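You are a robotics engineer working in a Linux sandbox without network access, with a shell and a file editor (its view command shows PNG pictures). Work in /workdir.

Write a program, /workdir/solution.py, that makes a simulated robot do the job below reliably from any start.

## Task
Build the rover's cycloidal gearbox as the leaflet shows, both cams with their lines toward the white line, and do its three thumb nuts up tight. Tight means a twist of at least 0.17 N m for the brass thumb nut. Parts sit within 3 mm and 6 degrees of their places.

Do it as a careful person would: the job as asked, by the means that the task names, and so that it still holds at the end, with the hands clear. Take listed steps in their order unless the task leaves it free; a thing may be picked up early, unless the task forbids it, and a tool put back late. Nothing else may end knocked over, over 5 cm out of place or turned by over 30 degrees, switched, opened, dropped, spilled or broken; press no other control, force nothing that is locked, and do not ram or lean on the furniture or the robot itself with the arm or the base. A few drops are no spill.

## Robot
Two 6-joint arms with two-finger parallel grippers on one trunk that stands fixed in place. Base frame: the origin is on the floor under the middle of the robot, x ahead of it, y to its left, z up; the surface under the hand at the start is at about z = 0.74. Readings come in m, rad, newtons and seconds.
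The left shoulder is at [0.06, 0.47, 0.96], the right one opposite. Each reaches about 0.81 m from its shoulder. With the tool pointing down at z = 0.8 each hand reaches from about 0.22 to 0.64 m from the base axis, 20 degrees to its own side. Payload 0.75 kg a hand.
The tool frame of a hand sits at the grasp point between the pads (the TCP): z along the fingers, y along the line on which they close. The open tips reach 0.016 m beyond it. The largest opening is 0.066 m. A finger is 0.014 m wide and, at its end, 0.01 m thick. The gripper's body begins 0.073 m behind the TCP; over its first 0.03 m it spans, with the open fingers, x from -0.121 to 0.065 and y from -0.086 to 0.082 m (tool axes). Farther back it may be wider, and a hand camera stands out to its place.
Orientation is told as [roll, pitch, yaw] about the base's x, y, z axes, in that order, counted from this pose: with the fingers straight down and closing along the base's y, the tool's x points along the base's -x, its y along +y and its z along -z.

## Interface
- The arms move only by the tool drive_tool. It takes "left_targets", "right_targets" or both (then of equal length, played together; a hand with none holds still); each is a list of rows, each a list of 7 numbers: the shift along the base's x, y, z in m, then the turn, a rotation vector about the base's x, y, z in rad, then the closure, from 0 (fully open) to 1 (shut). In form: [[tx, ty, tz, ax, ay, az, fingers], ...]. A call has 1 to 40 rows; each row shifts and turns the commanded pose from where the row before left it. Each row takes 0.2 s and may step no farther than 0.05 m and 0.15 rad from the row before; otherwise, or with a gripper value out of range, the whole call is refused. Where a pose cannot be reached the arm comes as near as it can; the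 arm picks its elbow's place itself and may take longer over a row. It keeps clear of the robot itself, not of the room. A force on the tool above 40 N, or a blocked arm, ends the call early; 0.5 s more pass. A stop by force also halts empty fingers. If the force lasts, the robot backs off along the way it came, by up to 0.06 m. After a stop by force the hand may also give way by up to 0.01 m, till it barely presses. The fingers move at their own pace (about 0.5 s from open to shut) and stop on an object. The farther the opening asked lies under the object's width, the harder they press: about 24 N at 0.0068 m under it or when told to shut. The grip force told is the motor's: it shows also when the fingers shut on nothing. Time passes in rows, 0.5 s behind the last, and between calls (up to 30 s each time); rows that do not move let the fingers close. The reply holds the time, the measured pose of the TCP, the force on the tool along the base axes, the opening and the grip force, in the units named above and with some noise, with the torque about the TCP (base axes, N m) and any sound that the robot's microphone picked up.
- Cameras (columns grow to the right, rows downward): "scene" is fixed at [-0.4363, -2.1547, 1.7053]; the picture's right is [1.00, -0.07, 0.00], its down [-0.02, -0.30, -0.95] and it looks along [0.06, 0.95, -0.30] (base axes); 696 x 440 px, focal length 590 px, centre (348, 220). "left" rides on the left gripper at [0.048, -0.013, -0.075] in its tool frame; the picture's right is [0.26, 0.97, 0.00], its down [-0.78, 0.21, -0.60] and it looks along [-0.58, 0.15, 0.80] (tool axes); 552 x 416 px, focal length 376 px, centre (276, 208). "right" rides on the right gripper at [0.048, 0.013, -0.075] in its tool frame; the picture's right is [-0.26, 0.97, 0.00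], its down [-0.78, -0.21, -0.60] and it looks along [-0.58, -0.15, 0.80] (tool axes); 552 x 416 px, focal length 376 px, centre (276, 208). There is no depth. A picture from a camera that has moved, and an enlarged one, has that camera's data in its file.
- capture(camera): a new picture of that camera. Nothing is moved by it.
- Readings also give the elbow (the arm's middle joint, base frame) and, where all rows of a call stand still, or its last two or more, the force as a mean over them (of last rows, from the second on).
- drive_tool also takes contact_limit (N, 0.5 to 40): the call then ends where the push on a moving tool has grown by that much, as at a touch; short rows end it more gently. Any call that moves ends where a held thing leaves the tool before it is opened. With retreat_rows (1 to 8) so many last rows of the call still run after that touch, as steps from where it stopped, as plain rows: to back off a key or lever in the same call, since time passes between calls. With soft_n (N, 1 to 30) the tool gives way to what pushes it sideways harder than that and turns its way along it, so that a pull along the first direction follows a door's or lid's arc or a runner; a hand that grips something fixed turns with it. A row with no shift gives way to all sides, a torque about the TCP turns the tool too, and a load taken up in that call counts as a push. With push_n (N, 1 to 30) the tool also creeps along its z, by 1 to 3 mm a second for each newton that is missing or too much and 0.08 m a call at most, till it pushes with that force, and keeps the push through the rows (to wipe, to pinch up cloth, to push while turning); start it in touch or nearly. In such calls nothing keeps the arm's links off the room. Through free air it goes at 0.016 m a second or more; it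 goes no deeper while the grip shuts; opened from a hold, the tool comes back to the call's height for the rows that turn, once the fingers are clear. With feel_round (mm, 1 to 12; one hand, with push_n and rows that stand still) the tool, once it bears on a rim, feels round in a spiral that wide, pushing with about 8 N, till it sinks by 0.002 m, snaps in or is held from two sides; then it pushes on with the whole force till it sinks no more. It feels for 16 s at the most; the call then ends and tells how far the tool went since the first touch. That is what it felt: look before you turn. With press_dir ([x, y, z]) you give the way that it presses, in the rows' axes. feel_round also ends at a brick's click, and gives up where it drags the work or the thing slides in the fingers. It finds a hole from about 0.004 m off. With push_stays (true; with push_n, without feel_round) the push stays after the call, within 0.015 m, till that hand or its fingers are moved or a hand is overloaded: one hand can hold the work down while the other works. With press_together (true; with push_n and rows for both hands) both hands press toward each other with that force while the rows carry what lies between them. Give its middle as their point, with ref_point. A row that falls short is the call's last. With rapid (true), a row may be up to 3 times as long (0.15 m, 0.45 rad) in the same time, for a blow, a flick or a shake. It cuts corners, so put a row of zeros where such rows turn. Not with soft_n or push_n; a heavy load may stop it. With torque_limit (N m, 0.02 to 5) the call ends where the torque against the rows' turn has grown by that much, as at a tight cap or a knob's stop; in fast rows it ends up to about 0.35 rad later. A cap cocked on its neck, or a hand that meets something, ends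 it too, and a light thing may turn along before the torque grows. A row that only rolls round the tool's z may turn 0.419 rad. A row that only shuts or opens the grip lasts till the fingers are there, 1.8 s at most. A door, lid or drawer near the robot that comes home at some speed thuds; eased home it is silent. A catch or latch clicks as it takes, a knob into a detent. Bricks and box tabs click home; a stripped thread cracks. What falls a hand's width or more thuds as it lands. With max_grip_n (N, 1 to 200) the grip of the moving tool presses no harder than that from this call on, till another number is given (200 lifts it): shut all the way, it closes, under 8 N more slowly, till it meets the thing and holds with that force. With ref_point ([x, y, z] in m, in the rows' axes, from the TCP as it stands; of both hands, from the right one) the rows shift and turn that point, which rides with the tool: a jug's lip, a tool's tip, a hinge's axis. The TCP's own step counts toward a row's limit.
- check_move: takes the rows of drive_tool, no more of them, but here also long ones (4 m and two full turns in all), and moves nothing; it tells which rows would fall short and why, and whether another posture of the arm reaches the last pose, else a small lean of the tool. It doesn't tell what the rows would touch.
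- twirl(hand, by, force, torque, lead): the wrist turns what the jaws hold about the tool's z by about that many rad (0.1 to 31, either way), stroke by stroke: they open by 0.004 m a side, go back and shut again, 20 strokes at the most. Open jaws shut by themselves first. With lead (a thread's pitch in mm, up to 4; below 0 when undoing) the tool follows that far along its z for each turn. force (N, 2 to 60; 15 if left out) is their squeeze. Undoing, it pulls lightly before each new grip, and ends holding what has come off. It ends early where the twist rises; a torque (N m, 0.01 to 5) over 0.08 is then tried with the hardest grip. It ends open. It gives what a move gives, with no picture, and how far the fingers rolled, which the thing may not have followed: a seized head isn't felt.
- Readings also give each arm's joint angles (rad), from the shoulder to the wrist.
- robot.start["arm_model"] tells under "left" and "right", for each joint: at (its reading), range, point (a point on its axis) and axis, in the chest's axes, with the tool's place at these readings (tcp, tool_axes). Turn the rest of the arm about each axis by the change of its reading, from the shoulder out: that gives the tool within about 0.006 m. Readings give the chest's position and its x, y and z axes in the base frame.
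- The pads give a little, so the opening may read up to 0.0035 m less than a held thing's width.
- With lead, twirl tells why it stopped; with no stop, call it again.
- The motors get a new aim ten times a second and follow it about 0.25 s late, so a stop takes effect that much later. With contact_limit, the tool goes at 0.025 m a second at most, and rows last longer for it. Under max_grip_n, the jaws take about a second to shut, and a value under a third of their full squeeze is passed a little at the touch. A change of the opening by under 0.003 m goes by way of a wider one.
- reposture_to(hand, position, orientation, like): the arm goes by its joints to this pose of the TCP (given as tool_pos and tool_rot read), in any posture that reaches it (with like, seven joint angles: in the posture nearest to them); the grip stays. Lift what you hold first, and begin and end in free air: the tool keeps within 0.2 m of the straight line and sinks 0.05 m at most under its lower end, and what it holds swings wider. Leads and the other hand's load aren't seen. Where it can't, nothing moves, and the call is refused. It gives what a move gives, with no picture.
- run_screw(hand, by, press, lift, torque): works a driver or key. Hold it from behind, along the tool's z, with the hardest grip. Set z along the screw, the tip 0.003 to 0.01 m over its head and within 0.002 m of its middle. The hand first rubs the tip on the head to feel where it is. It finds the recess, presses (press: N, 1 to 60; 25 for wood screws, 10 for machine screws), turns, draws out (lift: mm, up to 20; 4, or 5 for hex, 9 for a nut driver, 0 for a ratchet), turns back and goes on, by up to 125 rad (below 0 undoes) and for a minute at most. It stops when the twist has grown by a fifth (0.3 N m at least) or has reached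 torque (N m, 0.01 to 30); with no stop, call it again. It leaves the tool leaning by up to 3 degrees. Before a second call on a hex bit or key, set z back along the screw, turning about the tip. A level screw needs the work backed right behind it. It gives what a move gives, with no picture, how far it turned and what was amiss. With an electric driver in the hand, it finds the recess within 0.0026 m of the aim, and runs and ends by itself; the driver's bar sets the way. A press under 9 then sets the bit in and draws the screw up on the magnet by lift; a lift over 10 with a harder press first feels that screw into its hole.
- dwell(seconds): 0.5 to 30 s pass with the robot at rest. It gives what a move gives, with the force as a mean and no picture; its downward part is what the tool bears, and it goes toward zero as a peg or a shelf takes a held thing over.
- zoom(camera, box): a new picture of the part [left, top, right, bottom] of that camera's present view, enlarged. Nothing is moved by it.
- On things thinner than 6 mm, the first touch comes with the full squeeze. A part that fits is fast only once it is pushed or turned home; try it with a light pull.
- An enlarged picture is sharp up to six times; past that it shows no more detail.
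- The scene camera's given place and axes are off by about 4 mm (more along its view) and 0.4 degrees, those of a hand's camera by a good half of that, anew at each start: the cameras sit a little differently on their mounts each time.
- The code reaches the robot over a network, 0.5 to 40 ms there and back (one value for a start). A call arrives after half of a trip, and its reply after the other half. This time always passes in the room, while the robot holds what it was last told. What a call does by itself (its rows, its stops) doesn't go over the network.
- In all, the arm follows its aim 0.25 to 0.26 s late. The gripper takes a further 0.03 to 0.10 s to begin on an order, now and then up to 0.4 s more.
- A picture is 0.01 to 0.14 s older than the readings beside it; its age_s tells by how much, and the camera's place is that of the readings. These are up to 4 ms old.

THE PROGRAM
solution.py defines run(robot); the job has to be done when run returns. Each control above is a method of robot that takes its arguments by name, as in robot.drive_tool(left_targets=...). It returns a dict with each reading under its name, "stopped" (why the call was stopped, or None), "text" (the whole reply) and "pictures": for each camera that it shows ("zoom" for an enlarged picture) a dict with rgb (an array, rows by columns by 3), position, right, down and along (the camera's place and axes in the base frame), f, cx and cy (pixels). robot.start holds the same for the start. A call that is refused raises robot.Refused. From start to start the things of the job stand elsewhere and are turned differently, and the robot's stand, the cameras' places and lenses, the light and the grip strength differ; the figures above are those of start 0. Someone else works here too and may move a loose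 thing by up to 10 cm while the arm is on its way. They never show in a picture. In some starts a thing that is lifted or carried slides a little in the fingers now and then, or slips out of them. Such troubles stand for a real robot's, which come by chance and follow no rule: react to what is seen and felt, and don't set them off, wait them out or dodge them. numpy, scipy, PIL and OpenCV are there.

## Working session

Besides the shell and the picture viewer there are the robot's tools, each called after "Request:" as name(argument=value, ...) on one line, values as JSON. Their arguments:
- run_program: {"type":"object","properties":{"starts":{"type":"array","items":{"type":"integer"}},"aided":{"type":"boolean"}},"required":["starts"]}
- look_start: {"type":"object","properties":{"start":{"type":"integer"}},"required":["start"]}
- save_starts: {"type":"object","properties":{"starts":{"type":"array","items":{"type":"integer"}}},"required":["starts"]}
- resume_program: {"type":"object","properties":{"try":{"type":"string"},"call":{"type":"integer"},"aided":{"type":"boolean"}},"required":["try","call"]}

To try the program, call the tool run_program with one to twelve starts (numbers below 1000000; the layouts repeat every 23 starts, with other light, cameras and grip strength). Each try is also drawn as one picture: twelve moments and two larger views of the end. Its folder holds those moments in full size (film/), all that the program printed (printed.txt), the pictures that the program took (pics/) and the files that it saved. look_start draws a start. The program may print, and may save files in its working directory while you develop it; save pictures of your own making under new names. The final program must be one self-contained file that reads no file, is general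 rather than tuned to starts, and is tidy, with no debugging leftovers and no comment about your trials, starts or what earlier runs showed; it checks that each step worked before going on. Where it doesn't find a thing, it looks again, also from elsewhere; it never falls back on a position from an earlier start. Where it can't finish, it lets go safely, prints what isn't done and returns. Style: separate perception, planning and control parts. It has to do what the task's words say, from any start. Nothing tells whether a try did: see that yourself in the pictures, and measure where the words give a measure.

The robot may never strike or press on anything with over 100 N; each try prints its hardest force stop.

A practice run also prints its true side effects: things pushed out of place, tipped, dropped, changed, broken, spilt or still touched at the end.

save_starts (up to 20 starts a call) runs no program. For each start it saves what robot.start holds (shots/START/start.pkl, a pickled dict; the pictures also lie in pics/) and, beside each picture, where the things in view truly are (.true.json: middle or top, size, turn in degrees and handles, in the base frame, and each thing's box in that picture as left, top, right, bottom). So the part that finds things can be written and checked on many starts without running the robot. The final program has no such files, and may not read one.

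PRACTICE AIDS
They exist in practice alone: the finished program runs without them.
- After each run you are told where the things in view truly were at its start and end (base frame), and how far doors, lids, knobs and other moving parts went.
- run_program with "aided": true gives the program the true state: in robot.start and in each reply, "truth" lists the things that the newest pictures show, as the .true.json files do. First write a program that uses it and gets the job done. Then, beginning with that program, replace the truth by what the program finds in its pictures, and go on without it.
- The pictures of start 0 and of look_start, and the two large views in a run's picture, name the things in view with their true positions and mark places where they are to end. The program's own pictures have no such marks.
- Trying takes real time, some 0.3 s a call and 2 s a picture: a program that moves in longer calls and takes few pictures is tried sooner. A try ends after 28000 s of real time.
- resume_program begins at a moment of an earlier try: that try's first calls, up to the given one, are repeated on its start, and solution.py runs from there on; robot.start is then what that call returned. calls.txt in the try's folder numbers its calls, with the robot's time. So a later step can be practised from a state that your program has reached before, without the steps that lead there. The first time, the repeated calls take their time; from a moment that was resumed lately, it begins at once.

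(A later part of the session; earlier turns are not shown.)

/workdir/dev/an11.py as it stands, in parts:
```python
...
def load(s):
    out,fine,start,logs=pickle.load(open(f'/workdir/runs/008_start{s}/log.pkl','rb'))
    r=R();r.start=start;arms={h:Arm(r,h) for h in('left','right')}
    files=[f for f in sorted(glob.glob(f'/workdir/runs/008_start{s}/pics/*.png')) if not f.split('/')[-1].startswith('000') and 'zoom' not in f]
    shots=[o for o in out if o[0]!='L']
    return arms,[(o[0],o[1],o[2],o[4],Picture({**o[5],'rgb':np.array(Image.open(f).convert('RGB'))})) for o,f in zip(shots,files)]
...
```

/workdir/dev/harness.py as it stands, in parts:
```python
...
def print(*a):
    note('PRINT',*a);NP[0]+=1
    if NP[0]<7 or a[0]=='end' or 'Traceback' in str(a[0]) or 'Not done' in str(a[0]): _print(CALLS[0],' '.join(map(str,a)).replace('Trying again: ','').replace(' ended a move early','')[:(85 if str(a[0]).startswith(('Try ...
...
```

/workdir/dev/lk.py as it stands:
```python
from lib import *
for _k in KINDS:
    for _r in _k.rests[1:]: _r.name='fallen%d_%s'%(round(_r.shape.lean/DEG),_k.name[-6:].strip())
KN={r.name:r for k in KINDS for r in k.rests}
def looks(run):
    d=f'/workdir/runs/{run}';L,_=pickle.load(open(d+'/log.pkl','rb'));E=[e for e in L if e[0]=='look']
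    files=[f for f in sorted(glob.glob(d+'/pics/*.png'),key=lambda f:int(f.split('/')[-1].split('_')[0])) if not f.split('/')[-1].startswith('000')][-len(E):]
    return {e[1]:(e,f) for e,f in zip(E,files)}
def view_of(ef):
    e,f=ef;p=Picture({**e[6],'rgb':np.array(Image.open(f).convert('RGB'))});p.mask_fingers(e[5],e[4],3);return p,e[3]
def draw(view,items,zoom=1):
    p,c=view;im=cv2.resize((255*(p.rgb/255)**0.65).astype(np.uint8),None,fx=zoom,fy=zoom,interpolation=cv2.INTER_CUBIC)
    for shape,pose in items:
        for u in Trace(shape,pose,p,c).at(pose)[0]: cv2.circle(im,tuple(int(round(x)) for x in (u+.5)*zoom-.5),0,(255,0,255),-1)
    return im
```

```bash
cd /workdir; cat src/44_plan.py; cat src/24_kinds.py
```

```text
# ======================================================================================
# Planning: which hand takes which part, and how
# ======================================================================================

CARRY_Z = PLATE_Z + 70.0
STROKE_STEP = 7.5 * DEG
NUT_OPENING = 34.0
TILTS = np.array([-36, -30, -20, -10, 0, 6, 12, 18, 24, 30, 36, 42, 48, 53]) * DEG


def seat_at(kind, x, y, z, mouth, yaw=0.0, thread=0.0):
    return Seat(kind, pose_of((x, y, z), yaw=yaw), mouth, thread)


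SEATS = [
    seat_at(GOLD_CAM, ECCENTRIC, 0, 0, 15.8),
    seat_at(BEARING, ECCENTRIC, 0, 0, LAYER),
    seat_at(ORANGE_DISC, ECCENTRIC, 0, 0, LAYER),
    seat_at(RED_CAM, -ECCENTRIC, 0, LAYER, 15.8),
    seat_at(BEARING, -ECCENTRIC, 0, LAYER, 2 * LAYER),
    seat_at(BLUE_DISC, -ECCENTRIC, 0, LAYER, 2 * LAYER),
    *[seat_at(ROLLER, *PINS[k], 0, 21.0) for k in (0, 3, 5, 2, 4, 1, 6)],
    seat_at(HUB, 0, 0, 1.1, 2 * LAYER),
    seat_at(COVER, 0, 0, SHOULDER_Z, STUD_TOP, 30 * DEG),
    *[seat_at(NUT, *stud, SHOULDER_Z + LAYER, STUD_TOP - 1, thread=7.0) for stud in STUDS],
]


@dataclass(eq=False)
class Grip:
    """A way to hold a part. Grips of one family differ only by the part's symmetry."""
    kind: Kind
    pose: np.ndarray    # the tool's pose in the part's frame
    width: float
    opening: float      # how far the fingers open on their way down
    tip: float          # the height of the fingertips on the part
    family: int
    cost: float


def pad_place(tilt, tip, top, shallow=False):
    """The tilted tool's position at which the pads end at the height tip and their part under top is centred on the origin.

    In a shallow grip only a fifth of that part reaches past the origin."""
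    pad = np.array([(x, 0, FINGER_END - depth) for x in np.linspace(-PAD_HALF, PAD_HALF, 29) for depth in np.arange(0, 30, 0.5)])
    pad = pad @ hand_turn(0, tilt).T
    lift = tip - pad[:, 2].min()
    covering = pad[pad[:, 2] + lift < top, 0]
    return np.array([-np.quantile(covering, 0.5 + 0.3 * np.sign(tilt)) if shallow else -covering.mean(), 0, lift])


@dataclass
class Hold:
    """Where the pads go on a part: at middle along a heading and aside of it, first and then every step degrees (0 all round).

    They cover the part from the height tip up to top, or else up to its own top."""
    width: float
    opening: float
    tip: float = 1.2
    top: float = np.inf
    first: int = 0
    step: int = 0
    middle: float = 0.0
    aside: float = 0.0
    cost: float = 0.0


def disc_holds(valley):
    """A disc is held across two lobes, either straight opposite or beside a valley."""
    opposite = [Hold(64.2, MAX_OPENING, first=valley, step=60, middle=middle, cost=1.0 + 0.03 * middle ** 2) for middle in (-4, 0, 4)]
    return opposite + [Hold(58.2, MAX_OPENING, first=valley + 30, step=60, middle=middle, cost=0.01 * (abs(middle) - 10) ** 2)
                       for middle in (-13, -10, -7, 0, 7, 10, 13)]


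def fallen_holds(shape, tip, top):
    """A fallen part is best held straight across its axis, but any heading will do to move it."""
    spans = {heading: apply(pose_of(yaw=-heading * DEG) @ shape.frame, shape.upright.points)[:, 1] for heading in range(0, 360, 30)}
    return [Hold(np.ptp(span), np.ptp(span) + 10, tip, top, heading, 360, aside=(span.min() + span.max()) / 2, cost=8 * (heading % 180 > 0))
            for heading, span in spans.items()]


HOLDS = {
    GOLD_CAM: [Hold(17.2, 26)],
    RED_CAM: [Hold(17.2, 26)],
    BEARING: [Hold(25.1, 34)],
    ORANGE_DISC: disc_holds(0),
    BLUE_DISC: disc_holds(30),
    ROLLER: [Hold(16.0, 25, 12.5)],
    LYING_ROLLER: fallen_holds(LYING_ROLLER.shape, 1.2, 12),
    HUB: [Hold(18.9, 29, 32, step=60)],
    COVER: [Hold(18.0, 28, first=first, step=120, middle=middle) for first, middle in ((0, 57), (180, -57))],
    NUT: [Hold(24.4, NUT_OPENING, 6.0)],
    ASKEW_NUT: fallen_holds(ASKEW_NUT.shape, 4, 16),
    LYING_NUT: fallen_holds(LYING_NUT.shape, 4, 16),
    FLIPPED_NUT: [Hold(24.4, NUT_OPENING, 1.2, 10)],
}


def grips_of(kind, tilts, round_step, lifts=(0,), shallows=(False,)):
    """The grips at each of a kind's holds; the pads may sit higher than the hold has them, by a lift."""
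    grips, families = [], {}
    for (number, hold), lift, shallow, tilt in itertools.product(enumerate(HOLDS[kind]), lifts, shallows, tilts):
        tip, top = hold.tip + lift, min(hold.top, kind.shape.top - 0.7)
        if top - tip < 4.2:
            continue
        pose = pose_of(pad_place(tilt, tip, top, shallow) + (hold.middle, hold.aside, 0), hand_turn(0, tilt))
        for heading in range(hold.first, hold.first + 360, hold.step or round_step):
            family = families.setdefault((number, lift, shallow, tilt, heading % round(kind.period / DEG) if kind.period else 0), len(families))
            cost = hold.cost + 0.4 * lift + shallow * (1.5 + 0.6 * lift) + (tilt / 0.5) ** 2
            grips.append(Grip(kind, pose_of(yaw=heading * DEG) @ pose, hold.width, hold.opening, tip, family, cost))
    return grips


GRIPS = {kind: grips_of(kind, TILTS, 15) for kind in HOLDS}


@dataclass(eq=False)
class Move:
    """One hand takes a part to its seat, or else to one of some (place, cost) on the table."""
    cost: float
    arm: object
    part: Part
    grip: Grip
    taking: float       # the share of the cost that lies in taking the part
    places: list = None


class Planner:
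    """Weighs grips by the arm's strain and the hand's room. It shuns the tool poses at which something failed."""

    def __init__(self, arms, bench):
        self.arms, self.bench, self.failures = arms, bench, []

    def strains(self, arm, places, holds, reach=MAX_STRETCH):
        """For each of a part's places and each hold on it, the strain of standing there and of carrying it above."""
        tools = places[..., None, :, :] @ holds
        raised = tools.copy()
        raised[..., 2, 3] += np.maximum(CARRY_Z - places[..., None, 2, 3], 0)
        return arm.strain(tools, reach) + np.where(np.isfinite(arm.strain(raised, reach + 13)), 0, np.inf)

    def weigh(self, arm, part, place, holds, openings, least_room=0.15, reach=MAX_STRETCH):
        place = shifted(place, UP * max(TABLE_Z - place[2, 3], 0))
        costs = self.strains(arm, place, holds, reach)
        chosen = np.isfinite(costs)
        if chosen.any():
            tools = place @ holds[chosen]
            room = self.bench.room(tools, np.broadcast_to(openings, len(holds))[chosen], part, place[0, 3] + part.kind.shape.radius + 8)
            costs[chosen] += np.where(room > least_room, np.maximum(room, 0.1) ** -2, np.inf)
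            for failed in self.failures:
                turned = 3 - np.einsum("nij,ij->n", tools[:, :3, :3], failed[:3, :3])
                costs[chosen] += 3 * np.exp(-turned / 0.3 - (length(tools[:, :2, 3] - failed[:2, 3]) / 25) ** 2)
        return costs

    def costs(self, arm, part, place, leaving=False, grips=None):
        """For each grip, the cost of taking the part from a place or leaving it there."""
        grips = grips or GRIPS[part.kind]
        openings = [min(grip.width + 2, MAX_OPENING) if leaving else grip.opening for grip in grips]
        return self.weigh(arm, part, place, np.array([grip.pose for grip in grips]), openings) + [grip.cost for grip in grips]

    def release_places(self, seat):
        """The places at and over a seat where a part may be let go, with the cost of the drop."""
        drops = [drop for drop in (0, 1.5, 3, 4.5) if seat.mouth - seat.pose[2, 3] - seat.thread - drop > 3]
        return [(shifted(self.bench.housing @ seat.pose, UP * (seat.thread + drop)), 0.2 * drop) for drop in drops]

    def table_places(self, part):
        period = part.kind.period
        yaws = np.arange(0, period - 1e-6, min(period / 3, 30 * DEG)) if period else [0.0]
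        return np.array([pose_of((*spot, TABLE_Z), yaw=yaw) for spot in self.bench.free_spots(part) for yaw in yaws])

    def pair(self, arm, part, taking, leaving, places=None):
        """The best move, from the costs of each grip at both of its ends."""
        totals = taking + family_best(part.kind, leaving)
        return Move(totals.min(), arm, part, GRIPS[part.kind][totals.argmin()], taking[totals.argmin()], places)

    def staged(self, part, leaving):
        """The best move to a free place on the table, its cost counting the move that follows; leaving is that one's end."""
        kind, places = part.kind, self.table_places(part)
        taking = {arm: self.costs(arm, part, part.pose) for arm in self.arms}
        holds, own = np.array([grip.pose for grip in GRIPS[kind]]), np.array([grip.cost for grip in GRIPS[kind]])
        hopes = length(places[:, :2, 3] - part.pose[:2, 3]) / 2000 + self.crowding(part, places[:, :2, 3]) / 300
        for some in np.array_split(np.arange(len(places)), 1 + len(places) // 40):
            strains = {arm: self.strains(arm, places[some], holds) + own for arm in self.arms}
            hopes[some] += sum(np.min([(strains[arm] + family_best(kind, end[arm])).min(1) for arm in self.arms], 0) for end in (taking, leaving))
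        moves = []
        for count, number in enumerate(np.argsort(hopes)[:80]):
            there = {arm: self.costs(arm, part, places[number]) for arm in self.arms}
            onward = min(self.pair(arm, part, there[arm], leaving[arm]).cost for arm in self.arms)
            for arm in self.arms:
                moves.append(self.pair(arm, part, taking[arm], there[arm], [(places[number], 0)]))
                moves[-1].cost = 0.4 * moves[-1].cost + onward + 1.5
            if count > 10 and min(move.cost for move in moves) < hopes[number] + 4:
                break
        return min(moves, key=lambda move: move.cost)

    def crowding(self, part, spots):
        """How far other things reach into a hand's length round each spot."""
        near = sum(np.maximum(shape.radius + 90 - length(spots - pose[:2, 3]), 0) for shape, pose in self.bench.bodies(part))
        return near + np.maximum(DECK_X + 170 - spots[:, 0], 0)

    def next_move(self, seat):
        """The best move toward filling a seat. Parts that lie on the gearbox, or that it would hem in, are moved away first."""
        for part in self.bench.parts:
            astray = part.seat is None and (is_perched(part.pose) or part.kind.upright is not seat.kind and self.gets_hemmed_in(part))
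            move = self.rescue(part) if astray else None
            if move:
                return move
        parts = [part for part in self.bench.loose(seat.kind) if part.kind is seat.kind]
        if parts:
            return self.best_move(parts, {arm: self.release_places(seat) for arm in self.arms}, True)
        part = self.bench.loose(seat.kind)[0]
        return self.best_move([part], {arm: self.righting_places(arm, part) for arm in self.arms}, False)

    def best_move(self, parts, places, seats):
        """The best move of one of some like parts toward one of each arm's (place, cost), which may be at their seat."""
        leaving = {arm: np.min([self.costs(arm, parts[0], place, True) + cost for place, cost in places[arm]], 0) for arm in self.arms}
        moves = [self.pair(arm, part, self.costs(arm, part, part.pose), leaving[arm], None if seats else places[arm])
                 for part in parts for arm in self.arms]
        best = min(moves, key=lambda move: move.cost)
        if best.cost > (1e6 if best.part.staged else 3 if seats else 8):
            best = min(best, self.staged(best.part, leaving), key=lambda move: move.cost)
        move = best if best.cost < (1e6 if best.part.staged else 14 if seats else 25) else self.rescue(best.part)
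        if move is None:
            raise Trouble(f"there is no room to take hold of the {best.part.kind.name}")
        return move

    def righting_places(self, arm, part):
        """(place, cost) at which a fallen part is a quarter turn at most nearer to standing, or falls there by itself.

        They lie across the arm's way, so that the hand can tilt far to both sides."""
        shape, spots = part.kind.shape, self.bench.free_spots(part)
        handy = np.argsort(abs(length(spots - arm.linkage.shoulder[:2]) - 450) / 2 + self.crowding(part, spots))[:5]
        places = [pose_of((*spot, TABLE_Z), yaw=arm.linkage.bearing(spot) + yaw * DEG) for spot in spots[handy] for yaw in (-105, -75, 75, 105)]
        return [(place @ shape.frame_at(max(shape.lean - 90 * DEG, 0) + short * DEG) @ inverse(shape.frame), (short / 8) ** 2)
                for place in places for short in (0, 5, 10, 14)]

    def gets_hemmed_in(self, part):
        """Whether the part will be much harder to take by its turn than beside the gearbox as it is."""
        if part.staged or not 0 < part.pose[0, 3] - self.bench.housing[0, 3] or abs(part.pose[1, 3] - self.bench.housing[1, 3]) > 200:
            return False
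        turn = max(number for number, seat in enumerate(SEATS) if seat.kind is part.kind.upright)
        now, later = (Planner(self.arms, self.bench.built(part, seats)) for seats in (filter(self.bench.part_at, SEATS), SEATS[:turn]))
        if min(later.costs(arm, part, part.pose).min() for arm in self.arms) < 8:
            return False
        return later.any_grip(part).cost > now.any_grip(part).cost + 2

    def rescue(self, part):
        """A move that gets hold of a part at all, or else of a neighbour that may be in the way; or None."""
        moves = (self.any_grip(each) for each in [part, *self.bench.neighbours(part)])
        return next((move for move in moves if np.isfinite(move.cost)), None)

    def any_grip(self, part):
        """The best move of a part to a free place, from a much finer choice of grips."""
        grips = grips_of(part.kind, np.arange(-39, 61, 3) * DEG, 4, (0, 1.5, 3, 4.5), (False, True))
        costs = np.array([self.costs(arm, part, part.pose, grips=grips) for arm in self.arms])
        arm, grip = np.unravel_index(costs.argmin(), costs.shape)
        return Move(costs.min(), self.arms[arm], part, grips[grip], costs.min(), self.refuges(self.arms[arm], part))

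    def refuges(self, arm, part):
        """Free (place, cost) on the table that are handy for this arm, and not far off for the other."""
        places = self.table_places(part)
        away = {each: length(places[:, :2, 3] - each.linkage.shoulder[:2]) for each in self.arms}
        costs = np.maximum(away[arm] - 500, 0) / 100 + np.max(list(away.values()), 0) / 200
        return [(places[k], costs[k]) for k in np.argsort(costs)[:80]]

    def still_good(self, move):
        """Whether a move's grip suits the part where it has now been seen."""
        cost = self.weigh(move.arm, move.part, move.part.pose, move.grip.pose[None], move.grip.opening)[0]
        return move.grip.kind is move.part.kind and cost + move.grip.cost < 1.3 * move.taking + 0.5

    def placing(self, hand, places):
        """The best of some (place, cost) for the part as it sits in the hand, turned as its symmetry allows.

        Where the fingers reach lower than planned, the place is raised by as much."""
        places = [(shifted(place, UP * max(hand.grip.tip - hand.tip(), 0)), cost) for place, cost in places]
        turns = np.array([pose_of(yaw=yaw) for yaw in np.arange(0, TURN - 1e-6, hand.part.kind.period or 7.5 * DEG)])
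        holds, opening = turns @ inverse(hand.held), min(hand.grip.width + 2, MAX_OPENING)
        costs = np.array([self.weigh(hand, hand.part, place, holds, opening, 0.01, MAX_STRETCH + 4) + cost for place, cost in places])
        if not np.isfinite(costs.min()):
            raise Trouble(f"the {hand.part.kind.name} cannot be put down as it sits in the fingers")
        place, turn = np.unravel_index(costs.argmin(), costs.shape)
        return places[place][0] @ turns[turn]

    def turning(self, nut):
        """The hand that can turn a nut farthest in one stroke, its first pose from the nut's foot, and the stroke's angle."""
        headings, best = np.arange(2 * TURN, 0, -STROKE_STEP), (0.0, None, None, 0.0)
        for arm, tilt in itertools.product(self.arms, TILTS[TILTS >= 0]):
            grip = pose_of(pad_place(tilt, 5.0, 15), hand_turn(0, tilt))
            poses = np.array([pose_of(yaw=heading) @ grip for heading in headings])
            tools = pose_of(apply(self.bench.housing, nut.seat.pose[:3, 3])) @ poses
            possible = (arm.strain(tools, MAX_STRETCH - 6) < 1.2) & (self.bench.room(tools, NUT_OPENING, nut, slack=2) > 1)
            runs, count = ndimage.label(possible)
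            for run in (runs == number + 1 for number in range(count)):
                worth = (run.sum() - 1) / (1 + 2 * tilt)
                if worth > best[0]:
                    best = (worth, arm, poses[run][0], (run.sum() - 1) * STROKE_STEP)
        if best[3] < 0.6:
            raise Trouble("no hand can turn the nut")
        return best[1:]


def view_pose(arm, point, distance, turn):
    """The tool's pose with these axes that has the point in the camera's view, above the fingertips."""
    sight = arm.mount[:3, :3] @ [0, -0.2, 0.98]
    return pose_of(point - turn @ (arm.mount[:3, 3] + sight * distance), turn)


def best_view(arm, bench, point, distance, steepness=2.0, shunned=()):
    """A handy pose from which to look at a point: steeply down, and from another side than the shunned cameras."""
    bearing = arm.linkage.bearing(point)
    poses = np.array([view_pose(arm, point, distance * farther, hand_turn(bearing + heading, tilt, roll)) for farther, heading, tilt, roll in
                      itertools.product((1, 1.25, 1.6), (-0.6, 0, 0.6), np.arange(-0.6, 0.9, 0.15), (0, -0.9, 0.9, -1.8, 1.8, -2.6, 2.6))])
    sights = (poses @ arm.mount)[:, :3, 3] - point
    costs = arm.strain(poses) + steepness * np.arccos(sights[:, 2] / length(sights)) ** 2 + 2 * (length(sights) / distance - 1)
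    costs += 0.08 * (3 - np.einsum("nij,ij->n", poses[:, :3, :3], arm.tool()[:3, :3]))
    passing = point + np.linspace(0, 1, 40)[:, None, None] * sights - bench.housing[:3, 3]
    screened = (length(passing[..., :2]) < 72) & (passing[..., 2] < STUD_TOP)
    costs += 4 * (screened.any(0) & (length(passing[0, :, :2]) > 72))
    for camera in shunned:
        costs += 3 * np.exp(-(length(sights + point - camera[:3, 3]) / (0.6 * distance)) ** 2)
    for k in np.argsort(costs)[:np.isfinite(costs).sum()]:
        if poses[k, 2, 3] > CARRY_Z + 15 and bench.room(poses[k:k + 1], MAX_OPENING, slack=10)[0] > 1:
            return poses[k]
    raise Trouble(f"the {arm.side} arm finds no place to look from")


def family_best(kind, costs):
    """For each grip, the least cost in its family."""
    families = np.array([grip.family for grip in GRIPS[kind]])
    best = np.full(families.max() + 1, np.inf)
    np.minimum.at(best, families, costs)
    return best[families]



@dataclass(eq=False)
class Kind:
    """A kind of part. It looks the same when turned by period (0 if round).

    Each way in which it can rest after a fall counts as a kind too; rests lists them all, the upright one first."""
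    name: str
    count: int
    shape: Shape
    period: float
    face: float         # the height of the face that it is found by
    rings: tuple        # the radii of that face's round edges
    tint: tuple         # that face's log red over green, blue over green and green, all over the table's
    tint_spread: tuple

    def __post_init__(self):
        flat = ndimage.binary_erosion(abs(self.shape.high - self.face) < 0.8, iterations=int(0.6 / self.shape.cell))
        spots = np.c_[self.shape.x[flat], self.shape.y[flat], self.shape.high[flat]]
        self.face_points = spots[np.linspace(0, len(spots) - 1, 150).astype(int)]
        self.upright, self.rests, self.frame = self, [self], np.eye(4)

    def add_rest(self, lean, middle, period):
        """Adds the next way to rest, in which the part leans farther than in those before."""
        shape = Tipped(self.shape, middle, lean)
        rest = Kind(f"fallen {self.name}", self.count, shape, period, shape.top, (), self.tint, self.tint_spread)
        rest.upright, rest.rests, rest.frame = self, self.rests, shape.frame
        rest.face_points = apply(shape.frame, 0.88 * self.shape.points[::4] + 0.12 * UP * middle)
        self.rests.append(rest)
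        return rest


GOLD_CAM = Kind("gold cam", 1, cam_shape(-ECCENTRIC, 0.7), TURN, 8, (8.6,), (0.24, -0.6, -0.35), (0.2, 0.42, 0.75))
RED_CAM = Kind("red cam", 1, cam_shape(ECCENTRIC, 5.8), TURN, 8, (8.6,), (1.25, 0.06, -1.3), (0.7, 0.25, 0.8))
BEARING = Kind("ball bearing", 2, bearing_shape(), 0, 8, (8.9, 12.4), (0.04, -0.04, -0.42), (0.14, 0.14, 0.6))
ORANGE_DISC = Kind("orange disc", 1, disc_shape(0.0), TURN / 6, 8, (12.85, 31), (0.52, -1.0, -0.25), (0.33, 0.6, 0.45))
BLUE_DISC = Kind("blue disc", 1, disc_shape(TURN / 12), TURN / 6, 8, (12.85, 31), (-0.52, 0.52, -0.43), (0.35, 0.3, 0.45))
ROLLER = Kind("roller", 7, roller_shape(), 0, 22, (3.4, 7.7), (0, 0, 0.35), (0.1, 0.1, 0.27))
HUB = Kind("output hub", 1, hub_shape(), TURN / 6, 18.7, (25.3,), (0.01, 0.01, -0.05), (0.12, 0.13, 0.7))
COVER = Kind("cover", 1, cover_shape(), TURN / 3, 8, (14.6, 23.6, 34, 47.1), (-0.78, -0.24, -0.07), (0.48, 0.22, 0.45))
NUT = Kind("thumb nut", 3, nut_shape(), 0, 16, (3.3, 11.5), (0.26, -0.72, -0.15), (0.22, 0.42, 0.7))
ASKEW_NUT, LYING_NUT, FLIPPED_NUT = (NUT.add_rest(lean * DEG, 10.5, period) for lean, period in ((46, TURN), (90, TURN), (180, 0)))
LYING_ROLLER = ROLLER.add_rest(90 * DEG, 11, TURN / 2)
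KINDS = (GOLD_CAM, RED_CAM, BEARING, ORANGE_DISC, BLUE_DISC, ROLLER, HUB, COVER, NUT)


@dataclass(eq=False)
class Seat:
    """Where a part belongs in the housing's frame.

    Coming down, it meets what it fits on at the height mouth. The last stretch, thread, has to be screwed."""
    kind: Kind
    pose: np.ndarray
    mouth: float
    thread: float


@dataclass(eq=False)
class Part:
    kind: Kind
    pose: np.ndarray
    score: float = 0.0
    seat: Seat = None
    staged: bool = False    # whether it has been set down once already for a better grip
    turned: float = 0.0     # how far the fingers have turned it on its thread
```

```bash
cd /workdir; grep -n -E "MOVE|PRINT|LOOKFOR|STOCK" runs/044_start78/notes.txt | cut -d: -f2- | cut -c1-400; awk '$1>=136 && $1<=142' runs/044_start78/notes.txt;  awk '$1>=340 && $1<=400' runs/044_start78/notes.txt
```

```text
101 STOCK red(604,-125)1.00 thu(596,370)0.98 gol(346,39)1.00 blu(399,-228)0.98 thu(474,211)0.97 cov(502,-290)0.96 bal(534,-112)0.96 ora(523,405)0.94 bal(375,-79)0.92 out(429,471)0.94 rol(570,243)0.88 thu(373,120)0.97 rol(451,359)0.88 rol(525,319)0.84 rol(405,324)0.84 rol(371,204)0.85 rol(369,250)0.83 rol(767,56)0.82
101 PRINT 18 parts [497.76  50.74]
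101 MOVE gold cam left tilt 12 cost 0.67 w 17.20 seat [346.  40.] t=223
120 MOVE ball bearing left tilt 18 cost 1.11 w 25.10 seat [375. -80.] t=256
136 MOVE orange disc left tilt 6 cost 2.74 w 58.20 seat [523. 406.] t=281
141 PRINT Trying again: the orange disc is no longer where it was seen.
147 LOOKFOR orange disc [523.07 405.81] orange disc [496.49 457.03] False
147 MOVE orange disc left tilt 6 cost 2.74 w 58.20 seat [496. 457.] t=304
169 MOVE red cam right tilt 18 cost 2.69 w 17.20 stage [ 604. -126.] t=115
185 MOVE red cam left tilt 12 cost 0.62 w 17.20 seat [333. -38.] t=354
207 MOVE ball bearing right tilt 30 cost 2.74 w 25.10 seat [ 535. -112.] t=390
225 MOVE blue disc right tilt 0 cost 3.15 w 58.20 stage [ 400. -228.] t=456
241 MOVE blue disc left tilt 12 cost 1.56 w 58.20 seat [362.  -9.] t=431
265 MOVE roller left tilt 18 cost 1.16 w 16.00 seat [570. 243.] t=541
282 MOVE roller left tilt 12 cost 1.44 w 16.00 seat [525. 320.] t=568
301 MOVE roller left tilt 6 cost 0.95 w 16.00 seat [405. 324.] t=598
321 MOVE roller left tilt -20 cost 1.47 w 16.00 seat [451. 359.] t=629
338 MOVE roller left tilt 12 cost 1.03 w 16.00 seat [372. 205.] t=657
349 PRINT Trying again: the grip on the roller is not as wide as the part.
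351 MOVE roller left tilt 6 cost 1.05 w 16.00 seat [369. 251.] t=683
374 MOVE roller left tilt 18 cost 1.37 w 16.00 seat [373. 204.] t=716
391 PRINT Trying again: there is no room to take hold of the roller.
393 PRINT Trying again: there is no room to take hold of the roller.
394 PRINT Trying again: there is no room to take hold of the roller.
395 PRINT Trying again: there is no room to take hold of the roller.
396 PRINT Trying again: there is no room to take hold of the roller.
397 PRINT Trying again: there is no room to take hold of the roller.
398 PRINT Trying again: there is no room to take hold of the roller.
399 PRINT Trying again: there is no room to take hold of the roller.
400 PRINT Not done the roller could not be fitted
136  housing [-0.49  0.13  0.05] [-0.18  0.1  -0.11]
136  INSPECT ball bearing 0.95 470 [ 0.16 -0.11 -0.53] [0.03 0.08 1.01]
136 STATE 2
136 MOVE orange disc left tilt 6 cost 2.74 w 58.20 seat [523. 406.] t=281
139  locate thumb nut 0.93 369 [-0.66 -0.34 -0.  ] -1.7 
139  locate orange di 0.15 853 [ 4.71 -1.67  0.01] 57.9 
141 LOOKAT [523. 406. 740.]
141  locate orange di 0.16 438 [-8.17  9.99 -0.  ] 52.2 
141 PRINT Trying again: the orange disc is no longer where it was seen.
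341  locate roller 0.91 375 [ 0.01 -0.11 -0.01] -0.7 
341  locate roller 0.92 375 [ 0.08 -0.22 -0.01] -3.9 
344  locate roller 0.90 374 [ 0.05 -0.14  0.02] -1.2 
345  inch [-2.28  1.81 -1.4 ] [0.14 0.25 0.1 ]
346  inch [ 1.69 -2.26  3.98] [-0.95 -0.89  0.22]
347  inch [-0.97  1.24 -2.8 ] [ 0.07 -0.04  0.07]
348  inch [ 0.59 -0.78  5.  ] [-0.53 -0.64 -0.01]
349  opening 0.00 0.30 17.50
349 PRINT Trying again: the grip on the roller is not as wide as the part.
350  opening 6.30 6.10 0.00
351 MOVE roller left tilt 6 cost 1.05 w 16.00 seat [369. 251.] t=683
353  locate roller 0.94 376 [ 0.63 -0.6  -0.03] 4.8 
353  locate roller 0.90 374 [ 0.16 -0.04 -0.  ] -0.7 
356  locate roller 0.92 373 [ 0.13 -0.17  0.01] 1.2 
357  inch [-0.41  0.34 -0.68] [ 0.12 -0.17 -0.32]
358  opening 0.00 14.80 25.80
359  held 0.88 274 [ 0.01 -0.1  -0.1 ] [ 0.32 -0.17 -0.03]
361  held 0.93 274 [ 0.25 -0.03 -0.17] [0.   0.15 0.  ]
361  housing [-0.06 -0.15  0.11] [-0.02  0.08 -0.04]
362  inch [0.2  0.57 3.56] [0.45 0.31 0.05]
363  inch [0.72 0.04 1.54] [-0.13 -0.43 -0.08]
364  held 0.90 275 [ 0.13 -0.03 -0.15] [ 0.07  0.2  -0.01]
364  housing [-0.05  0.21  0.11] [-0.03  0.05 -0.03]
365  inch [ 1.83 -0.71  2.98] [ 0.15 -0.02  0.08]
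367  inch [-0.21 -0.07  3.38] [-0.11 -0.17 -0.11]
368  held 0.91 275 [ 0.04 -0.01 -0.03] [0.   0.08 0.  ]
368  housing [-0.18  0.15  0.15] [-0.01  0.17 -0.06]
369  inch [ 0.32  0.14 -2.94] [ 0.66  0.53 -0.1 ]
370  held 0.92 275 [0.04 0.01 0.04] [ 0.03  0.26 -0.  ]
370  housing [-0.18  0.13  0.26] [-0.09  0.05  0.02]
371  sink [-0.02  0.09  0.15]
372  opening 18.50 18.30 0.10
374  housing [-0.3   0.07  0.24] [-0.02  0.06  0.02]
374  INSPECT roller 0.91 373 [-0.25  0.13  0.08] [0.04 0.01 0.26]
374 STATE 11
374 MOVE roller left tilt 18 cost 1.37 w 16.00 seat [373. 204.] t=716
377  locate roller 0.88 375 [-0.22  0.22 -0.01] 1.1 
379  locate roller 0.94 375 [0.36 0.09 0.  ] 0.8 
381  inch [-0.41  0.52 -0.85] [ 0.06 -0.12 -0.29]
382  opening 0.00 14.90 26.30
383  held 0.95 279 [-0.18 -0.15 -0.  ] [ 0.06 -0.27 -0.02]
385  held 0.94 277 [ 0.33  0.05 -0.01] [-0.11  0.29  0.04]
385  housing [-0.28  0.03 -0.18] [-0.12  0.16 -0.01]
386  inch [ 0.02  0.43 -2.42] [ 0.22  0.55 -0.22]
387  held 0.97 277 [ 0.05  0.01 -0.06] [-0.03  0.05  0.01]
387  housing [ 0.04  0.17 -0.22] [-0.08  0.11 -0.04]
388  sink [ 0.25 -0.31  0.92]
389  opening 18.50 19.00 0.10
391  housing [-0.31 -0.15 -0.33] [-0.02  0.1   0.1 ]
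391  INSPECT roller 0.91 327 [-0.01  0.2  -0.  ] [-0.08  0.15 -1.86]
391 STATE 12
391 PRINT Trying again: there is no room to take hold of the roller.
393 PRINT Trying again: there is no room to take hold of the roller.
394 PRINT Trying again: there is no room to take hold of the roller.
395 PRINT Trying again: there is no room to take hold of the roller.
396 PRINT Trying again: there is no room to take hold of the roller.
397 PRINT Trying again: there is no room to take hold of the roller.
398 PRINT Trying again: there is no room to take hold of the roller.
399 PRINT Trying again: there is no room to take hold of the roller.
400 PRINT Not done the roller could not be fitted
```

```bash
cd /workdir; awk '$1>=160 && $1<=178' runs/044_start79/notes.txt | cut -c1-200; echo; awk '$1>=176 && $1<=200' runs/044_start70/notes.txt; echo; grep -E "MOVE|PRINT|LOOKFOR|STOCK" runs/044_start76/notes.txt | tail -16 | cut -c1-200
```

```text
161  held 0.99 747 [ 0.22  0.01 -0.09] [-0.04 -0.03  0.01]
161  housing [-0.19 -0.35 -0.27] [-0.42 -0.05 -0.25]
163  inch [ 0.14 -0.23 -1.34] [0.38 0.37 0.08]
164  held 0.96 738 [ 0.01 -0.04 -0.59] [-0.06  3.32 -0.12]
164  housing [ 0.04 -0.73 -0.4 ] [-0.05  0.04  0.07]
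166  sink [-1.53 -1.17  0.05]
167  held 0.94 747 [0.05 0.07 0.45] [ 0.02 -3.27  0.17]
167  housing [-0.2  -0.77 -0.35] [-0.03  0.    0.05]
168  opening 60.70 61.10 0.10
170  housing [-0.11 -0.19 -0.07] [-0.2   0.03  0.05]
170  INSPECT orange disc 0.34 649 [-0.69 -0.41  0.44] [-1.59 -0.98  5.59]
171 PRINT Trying again: the right arm ended a move early: stopped in row 4 (right hand): the force on the tool passed its limit at 40 N (the readings are from after the stop); the commanded pose is no
174  housing [-0.24 -0.66 -0.39] [-0.08  0.06  0.06]
174  INSPECT orange disc 0.98 529 [-1.46  0.23 -0.16] [ 0.02 -0.03  0.86]
174 STATE 3
174 MOVE red cam right tilt 0 cost 2.81 w 17.20 stage [ 562. -200.] t=353
177  locate red cam 0.98 248 [-2.56  1.93 -0.11] 2.7 

177  held 0.99 749 [-0.02  0.02  0.05] [0.03 0.15 0.  ]
180  opening 60.70 61.20 0.10
181 MOVE orange disc right tilt 18 cost 3.62 w 58.20 seat [366.  84.] t=350
184  locate roller 0.00 0 [0. 0. 0.] 0.0 
184  locate orange di 0.98 821 [-0.28  2.12 -0.24] -0.3 
186  locate orange di 0.99 739 [ 0.17 -0.12 -0.04] 0.1 
188  inch [-1.1   0.46 -1.14] [ 0.36  0.6  -0.14]
189  opening 0.00 57.00 33.10
190  held 0.97 741 [-0.14 -0.15 -0.08] [-0.22 -0.21  0.2 ]
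192  held 0.99 740 [ 0.02  0.   -0.1 ] [ 0.04 -0.03  0.01]
192  housing [-0.17 -0.23 -0.02] [-0.1  -0.09 -0.02]
193  inch [-0.49  0.47 -0.05] [-0.39  0.45  0.05]
194  held 0.96 704 [ 0.04 -0.08 -2.45] [-0.07 11.31 -0.29]
194  housing [-0.11 -0.11  0.23] [-0.   -0.04  0.02]
194 PRINT Trying again: the orange disc has swung in the fingers.
195  opening 0.00 57.00 33.00
198  held 0.99 700 [0.13 0.01 0.23] [-0.11  0.01 -0.07]

347 MOVE roller left tilt 24 cost 2.93 w 16.00 seat [529. 132.] t=650
365 MOVE roller left tilt 0 cost 2.15 w 16.00 stage [336. 233.] t=785
379 MOVE roller right tilt 6 cost 0.64 w 16.00 seat [326.  24.] t=759
397 MOVE roller left tilt 18 cost 1.39 w 16.00 seat [290. 240.] t=820
415 MOVE roller left tilt 0 cost 1.75 w 16.00 stage [309. 295.] t=880
432 MOVE roller right tilt 0 cost 0.23 w 16.00 seat [296.  22.] t=852
454 MOVE fallen90_roller left tilt 30 cost 10.07 w 25.09 stage [619.  58.] t=918
465 PRINT Trying again: the fallen90_roller is not where it was seen.
466 MOVE fallen90_roller left tilt 42 cost 13.15 w 20.60 stage [620.  59.] t=998
471 PRINT Trying again: the fallen90_roller is no longer where it was seen.
486 LOOKFOR roller [619.95  58.96] roller [434.02 316.28] False
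486 MOVE roller left tilt 0 cost 1.86 w 16.00 stage [434. 316.] t=1048
499 MOVE roller right tilt 0 cost 0.35 w 16.00 seat [296.  22.] t=969
516 MOVE output hub right tilt 18 cost 1.53 w 18.90 seat [540. -35.] t=1107
535 MOVE cover right tilt 0 cost 0.15 w 18.00 seat [ 444. -447.] t=1135
553 PRINT end 1172.10 cpu 254 MB 314
```

```bash
cd /workdir; grep -E "LOOKFOR|STOCK|LOOKAT" runs/044_start76/notes.txt | head -40 | cut -c1-420 | tr '\n' ';'; awk '$1>=454 && $1<=471' runs/044_start76/notes.txt; cat dev/vw.py; cd dev; python vw.py 044_start76 458 462; python - <<'EOF'
import pickle,numpy as np
L=pickle.load(open('/workdir/runs/044_start79/log.pkl','rb'))[0]
for l in L:
    if l[0]=='call' and l[1] in(169,171):
        print(l[2],np.round(np.array(l[3]['right_targets'])[:6],3),l[4]['text'][:900])
EOF
```

```text
100 LOOKAT [310. 296. 740.];102 LOOKAT [434. 316. 740.];104 LOOKAT [337. 232. 740.];106 LOOKAT [291. 239. 740.];109 LOOKAT [401. -98. 740.];112 LOOKAT [618.  63. 740.];116 LOOKAT [ 475. -179.  740.];119 LOOKAT [401. -98. 740.];121 LOOKAT [ 383. -201.  740.];123 LOOKAT [518. -81. 740.];126 LOOKAT [383.  39. 740.];130 LOOKAT [ 518. -201.  740.];132 LOOKAT [243. -81. 740.];135 LOOKAT [518.  39. 740.];139 LOOKAT [ 243. -201.  740.];142 LOOKAT [243.  39. 740.];146 LOOKAT [ 383. -341.  740.];148 LOOKAT [ 313. -165.  740.];150 LOOKAT [ 518. -341.  740.];153 LOOKAT [383. 179. 740.];156 LOOKAT [336. 232. 740.];156 LOOKFOR roller [401.25 -97.65] roller [336.49 232.53] False;156 STOCK blu(262,-165)1.00 cov(444,-446)0.97 ora(248,115)1.00 thu(291,-32)0.98 thu(327,77)0.96 gol(538,49)0.97 red(455,-277)0.98 thu(540,-221)0.94 bal(454,175)0.88 rol(393,43)0.86 bal(311,-310)0.89 rol(461,40)0.82 rol(528,132)0.81 out(540,-35)0.80 rol(290,239)0.68 rol(309,295)0.67 fal(619,58)0.78 rol(336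,232)0.70;460 LOOKAT [619.  58. 741.];471 LOOKAT [620.  59. 737.];475 LOOKAT [620.  59. 740.];477 LOOKAT [620.  59. 740.];479 LOOKAT [611.  53. 740.];481 LOOKAT [538.  -3. 740.];483 LOOKAT [538. 137. 740.];486 LOOKAT [434. 317. 740.];486 LOOKFOR roller [619.95  58.96] roller [434.02 316.28] False;454  housing [0.03 0.03 0.47] [ 0.03 -0.14  0.02]
454  INSPECT roller 0.91 351 [ 0.54 -0.31 -0.07] [ 0.2   0.56 -4.17]
454 STATE 12
454 MOVE fallen90_roller left tilt 30 cost 10.07 w 25.09 stage [619.  58.] t=918
458  locate fallen90_ 0.32 374 [-8.09 -1.01 -1.25] 67.4 
460 LOOKAT [619.  58. 741.]
460  locate fallen90_ 0.79 148 [ 0.53  0.84 -4.41] 0.4 LEAN 5
462  locate fallen90_ 0.38 211 [-2.55 -4.31  3.07] 162.0 
465  locate fallen90_ 0.38 316 [0.69 0.38 3.14] -3.3 
465 PRINT Trying again: the fallen90_roller is not where it was seen.
466 MOVE fallen90_roller left tilt 42 cost 13.15 w 20.60 stage [620.  59.] t=998
469  locate fallen90_ 0.44 303 [14.36  0.7   3.15] 12.4 
471 LOOKAT [620.  59. 737.]
471  locate fallen90_ 0.56 154 [-12.38  -0.3    3.14] 85.4 
471 PRINT Trying again: the fallen90_roller is no longer where it was seen.
from lk import *
run=sys.argv[1];lk=looks(run);ims=[]
for c in map(int,sys.argv[2:]):
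    c=max(k for k in lk if k<=c);im=draw(view_of(lk[c]),[]);cv2.putText(im,str(c),(5,20),0,0.7,(255,0,0),2);ims.append(im)
while len(ims)%3 and len(ims)>3: ims.append(ims[0]*0)
Image.fromarray(np.vstack([np.hstack(ims[i:i+3]) for i in range(0,len(ims),3)])).save('/workdir/pics/a.png')
drive_tool [[ 0.001  0.002  0.011  0.01  -0.008 -0.002  0.08 ]
 [-0.    -0.     0.006 -0.    -0.    -0.     0.08 ]
 [-0.    -0.     0.006 -0.    -0.    -0.     0.08 ]
 [-0.    -0.     0.006 -0.    -0.    -0.     0.08 ]
 [-0.    -0.     0.006 -0.    -0.    -0.     0.08 ]
 [ 0.     0.     0.     0.     0.     0.     0.08 ]] time_s: 346.5
left_tool_pos: [0.2949, 0.4367, 1.0333]
left_tool_rot: [-0.011, -0.037, -0.056]
left_force: [-1.7, 1.1, -0.1]
left_wrist_torque: [0.01, -0.03, -0.08]
left_gripper_width: 0.061
left_finger_force: 0.0
left_joint angles: [0.136, -0.424, 0.0, 2.079, 0.007, 1.449, 0.077]
left_elbow: [-0.0099, 0.4791, 1.2595]
right_tool_pos: [0.4998, 0.0018, 0.8312]
right_tool_rot: [-0.009, -0.269, 1.103]
right_force: [14.5, 15.5, -2.1]
right_wrist_torque: [-0.1, 0.05, -0.03]
right_gripper_width: 0.0609
right_finger_force: 0.0
right_joint angles: [0.799, 1.103, 0.0, 0.531, 0.073, 1.251, -0.318]
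right_elbow: [0.2673, -0.2574, 1.0427]
right joints allow a turn about the tool's z of: [3.316, -2.618]
chest position: [0.0001, 0.0, 0.9599]
chest axes: [[1.0, 0.0, 0.0], [0.0, 1.0, 0.0], [0.0, 0.0, 1.0]]
drive_tool [[-0.002 -0.002 -0.004 -0.01   0.008 -0.005  0.08 ]
 [-0.005 -0.005  0.023 -0.     0.    -0.     0.08 ]
 [-0.005 -0.005  0.023 -0.     0.    -0.     0.08 ]
 [ 0.     0.     0.     0.     0.     0.     0.08 ]
 [ 0.     0.     0.     0.     0.     0.     0.08 ]
 [ 0.001  0.002 -0.002  0.007 -0.004  0.005  0.08 ]] time_s: 350.2
left_tool_pos: [0.2949, 0.4366, 1.0333]
left_tool_rot: [-0.011, -0.037, -0.056]
left_force: [-1.1, 0.1, 0.2]
left_wrist_torque: [0.01, -0.02, -0.02]
left_gripper_width: 0.061
left_finger_force: 0.1
left_joint angles: [0.136, -0.424, 0.0, 2.079, 0.007, 1.45, 0.077]
left_elbow: [-0.0099, 0.4791, 1.2595]
right_tool_pos: [0.4941, -0.0023, 0.8322]
right_tool_rot: [-0.005, -0.257, 1.106]
right_force: [-14.0, -12.9, -0.7]
right_wrist_torque: [-0.02, 0.07, -0.12]
right_gripper_width: 0.0609
right_finger_force: 0.0
right_joint angles: [0.801, 1.061, 0.0, 0.606, 0.075, 1.23, -0.323]
right_elbow: [0.2627, -0.2611, 1.0553]
right joints allow a turn about the tool's z of: [3.316, -2.618]
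chest position: [0.0001, 0.0, 0.9599]
chest axes: [[1.0, 0.0, 0.0], [0.0, 1.0, 0.0], [0.0, 0.0, 1.0]]
stops so far: 1, the hardest at 40 N
stopped in row 4 (right hand): the force on the tool passed its
```

View /workdir/pics/a.png

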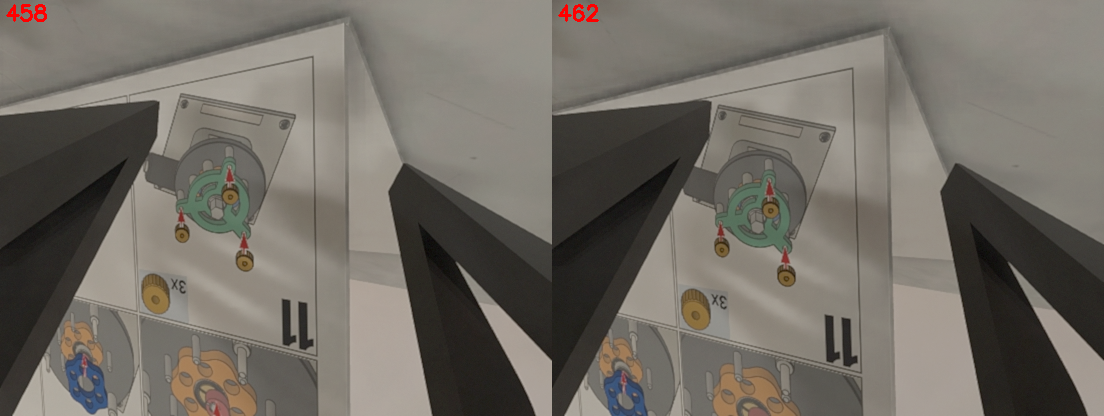

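```bash
cd /workdir; cat src/42_room.py; python - <<'EOF'
import json,glob,numpy as np
for s in sorted(glob.glob('shots/*'),key=lambda s:int(s.split('/')[1])):
    seen={}
    for f in glob.glob(s+'/pics/*.true.json'):
        d=json.load(open(f)); d=d if isinstance(d,list) else d.get('things',d)
        for t in d:
            seen[t['name'],tuple(t.get('centre',t.get('middle',[0])))]=t
    print(s,[ {k:v for k,v in t.items() if k in('centre','size','yaw','tilt')} for t in seen.values() if 'leaf' in t['name']], 'maxx',max(t['centre'][0] for t in seen.values() if 'leaf' not in t['name']))
EOF
```

```text
# ======================================================================================
# Planning: the room that the hand has
# ======================================================================================

DECK_X, DECK_Z = 179.0, 836.0
PAD_HALF, FINGER_END = 7.0, 16.0
# The gripper's body in the tool frame: x from, x to, half width, z from, z to.
BODY_BOXES = np.array([(-19, 19, 77, -98, -73), (19, 62, 26, -98, -70), (-121, -40, 28, -135, -90), (-35, 35, 30, -135, -115)])
BODY_GAP = 6.0


def outline_points(corners, step):
    return np.vstack([np.linspace(a, b, int(length(b - a) / step) + 1, endpoint=False) for a, b in zip(corners, np.roll(corners, -1, 0))])


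def hand_points():
    """Points on the shut hand, how far each moves with the opening, and the gap that each should keep."""
    groups = []
    for side in (-1, 1):
        groups.append((np.array([(x, side * 5, FINGER_END) for x in (-3.5, 0, 3.5)]), side / 2, 1.2))
        for depth in (0, 3, 6, 9, 12, 16, 20, 24, 29, 34, 40, 47, 55, 65, 75, 85):
            x0, x1, thick = (-PAD_HALF, PAD_HALF, 10) if depth < 34 else (min(-15, -0.33 * depth), max(15, 0.28 * depth), max(25, 0.45 * depth))
            corners = np.c_[bar(x0, x1, thick / 2) + (0, side * thick / 2), np.full(4, FINGER_END - depth)]
            groups.append((outline_points(corners, max(3.6, depth / 9)), side / 2, max(1.2, depth / 16)))
        groups.append((np.array([(x, side * 17.5, FINGER_END - 34) for x in range(-12, 13, 4)]), side / 2, 2.1))
    for x0, x1, half, z0, z1 in BODY_BOXES:
        groups += [(outline_points(np.c_[bar(x0, x1, half), np.full(4, z)], 9), 0, BODY_GAP) for z in np.linspace(z0, z1, 3)]
    groups += [(np.c_[ring(42, step=18), np.full(14, z)], 0, 8) for z in range(-150, -240, -25)]
    return tuple(np.concatenate([np.broadcast_to(group[k], group[0].shape[:None if k == 0 else 1]) for group in groups]) for k in range(3))


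HAND_POINTS, HAND_SPREAD, HAND_GAPS = hand_points()


class Bench:
    """What is known to stand on the table. Until the housing is found, it is sought straight ahead."""

    def __init__(self):
        self.housing, self.parts = pose_of((450, 0, PLATE_Z)), []

    def bodies(self, without=None):
        return [(HOUSING, self.housing)] + [(part.kind.shape, part.pose) for part in self.parts if part is not without]

    def loose(self, kind):
        return [part for part in self.parts if part.kind.upright is kind and part.seat is None]

    def lacks(self, kind):
        return sum(part.kind.upright is kind for part in self.parts) < kind.count

    def part_at(self, seat):
        return next((part for part in self.parts if part.seat is seat), None)

    def neighbours(self, part):
        """The loose parts round a part, the nearest first."""
        gaps = {other: length(other.pose[:2, 3] - part.pose[:2, 3]) - other.kind.shape.radius - part.kind.shape.radius
                for other in self.parts if other is not part and other.seat is None}
        return sorted((other for other in gaps if gaps[other] < 45), key=gaps.get)

    def built(self, part, seats):
        """The bench as it will be with these seats filled and only one part left loose."""
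        later = Bench()
        later.housing, later.parts = self.housing, [part] + [Part(seat.kind, self.housing @ seat.pose, seat=seat) for seat in seats]
        return later

    def room(self, tools, openings, without=None, reach=0.0, slack=0.0):
        """For each tool pose, the least share that the hand keeps of the gaps it should keep, beyond some slack.

        The leaflet leans back from a line behind the housing, and stands behind x = reach at least."""
        openings = np.broadcast_to(openings, len(tools))
        return np.concatenate([self._room(tools[k:k + 50], openings[k:k + 50], without, reach, slack) for k in range(0, len(tools), 50)])

    def _room(self, tools, openings, without, reach, slack):
        local = HAND_POINTS + np.multiply.outer(openings, np.outer(HAND_SPREAD, [0, 1, 0]))
        points = local @ tools[:, :3, :3].transpose(0, 2, 1) + tools[:, None, :3, 3] - np.outer((HAND_GAPS - 1.2) / 3, UP)
        height = points[..., 2] - TABLE_Z
        gaps = np.minimum(3 * height, 0.88 * (max(self.housing[0, 3] + 178, reach) + 0.53 * height - points[..., 0]))
        gaps = np.minimum(gaps, np.maximum(points[..., 0] - DECK_X, points[..., 2] - DECK_Z))
        for shape, pose in [(STAND, self.housing), *self.bodies(without)]:
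            near = points[..., 2] < pose[2, 3] + shape.top + 8
            near[near] = length(points[near][:, :2] - pose[:2, 3]) < shape.radius + 20
            gaps[near] = np.minimum(gaps[near], shape.room(apply(inverse(pose), points[near])))
        return np.minimum(((gaps - slack) / HAND_GAPS).min(1), (self._gap_to_peaks(tools, without) - slack) / BODY_GAP)

    def _gap_to_peaks(self, tools, without):
        """How far the gripper's body keeps from the tops of studs and parts, which could pass between its points."""
        peaks = [*apply(self.housing, np.c_[STUDS, np.full(3, STUD_TOP)]), *(pose[:3, 3] + UP * shape.top for shape, pose in self.bodies(without)[1:])]
        x, y, z = ((peaks - tools[:, None, :3, 3]) @ tools[:, :3, :3]).transpose(2, 0, 1)[..., None]
        x0, x1, half, z0, z1 = BODY_BOXES.T
        return length(np.maximum(np.stack([np.maximum(x0 - x, x - x1), abs(y) - half, np.maximum(z0 - z, z - z1)], -1), 0)).min((1, 2)) - 3

    def free_spots(self, part):
        """Places on the table where the part could stand well clear of all else."""
        radius = part.kind.shape.radius
        spots = self.housing[:2, 3] + list(itertools.product(range(-165, 130, 30), range(-330, 331, 30)))
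        x, y = (spots - self.housing[:2, 3]).T
        clear = (x > radius - 190) & (x < 150 - radius)
        clear &= STAND.room(apply(inverse(self.housing), np.c_[spots, np.full(len(spots), TABLE_Z)])) > radius + 22
        for other in self.parts:
            if other is not part:
                clear &= length(spots - other.pose[:2, 3]) > radius + other.kind.shape.radius + 22
        return spots[clear]


shots/0 [] maxx 0.648
shots/1 [] maxx 0.644
shots/2 [] maxx 0.534
shots/3 [] maxx 0.669
shots/4 [] maxx 0.65
shots/5 [{'centre': [0.766, -0.061, 0.873], 'size': [0.42, 0.193, 0.265], 'yaw': -83.0, 'tilt': 0}] maxx 0.61
shots/6 [{'centre': [0.696, -0.005, 0.873], 'size': [0.42, 0.193, 0.265], 'yaw': -94.0, 'tilt': 0}] maxx 0.533
shots/7 [] maxx 0.541
shots/8 [] maxx 0.588
shots/9 [] maxx 0.608
shots/10 [] maxx 0.664
shots/11 [] maxx 0.586
```

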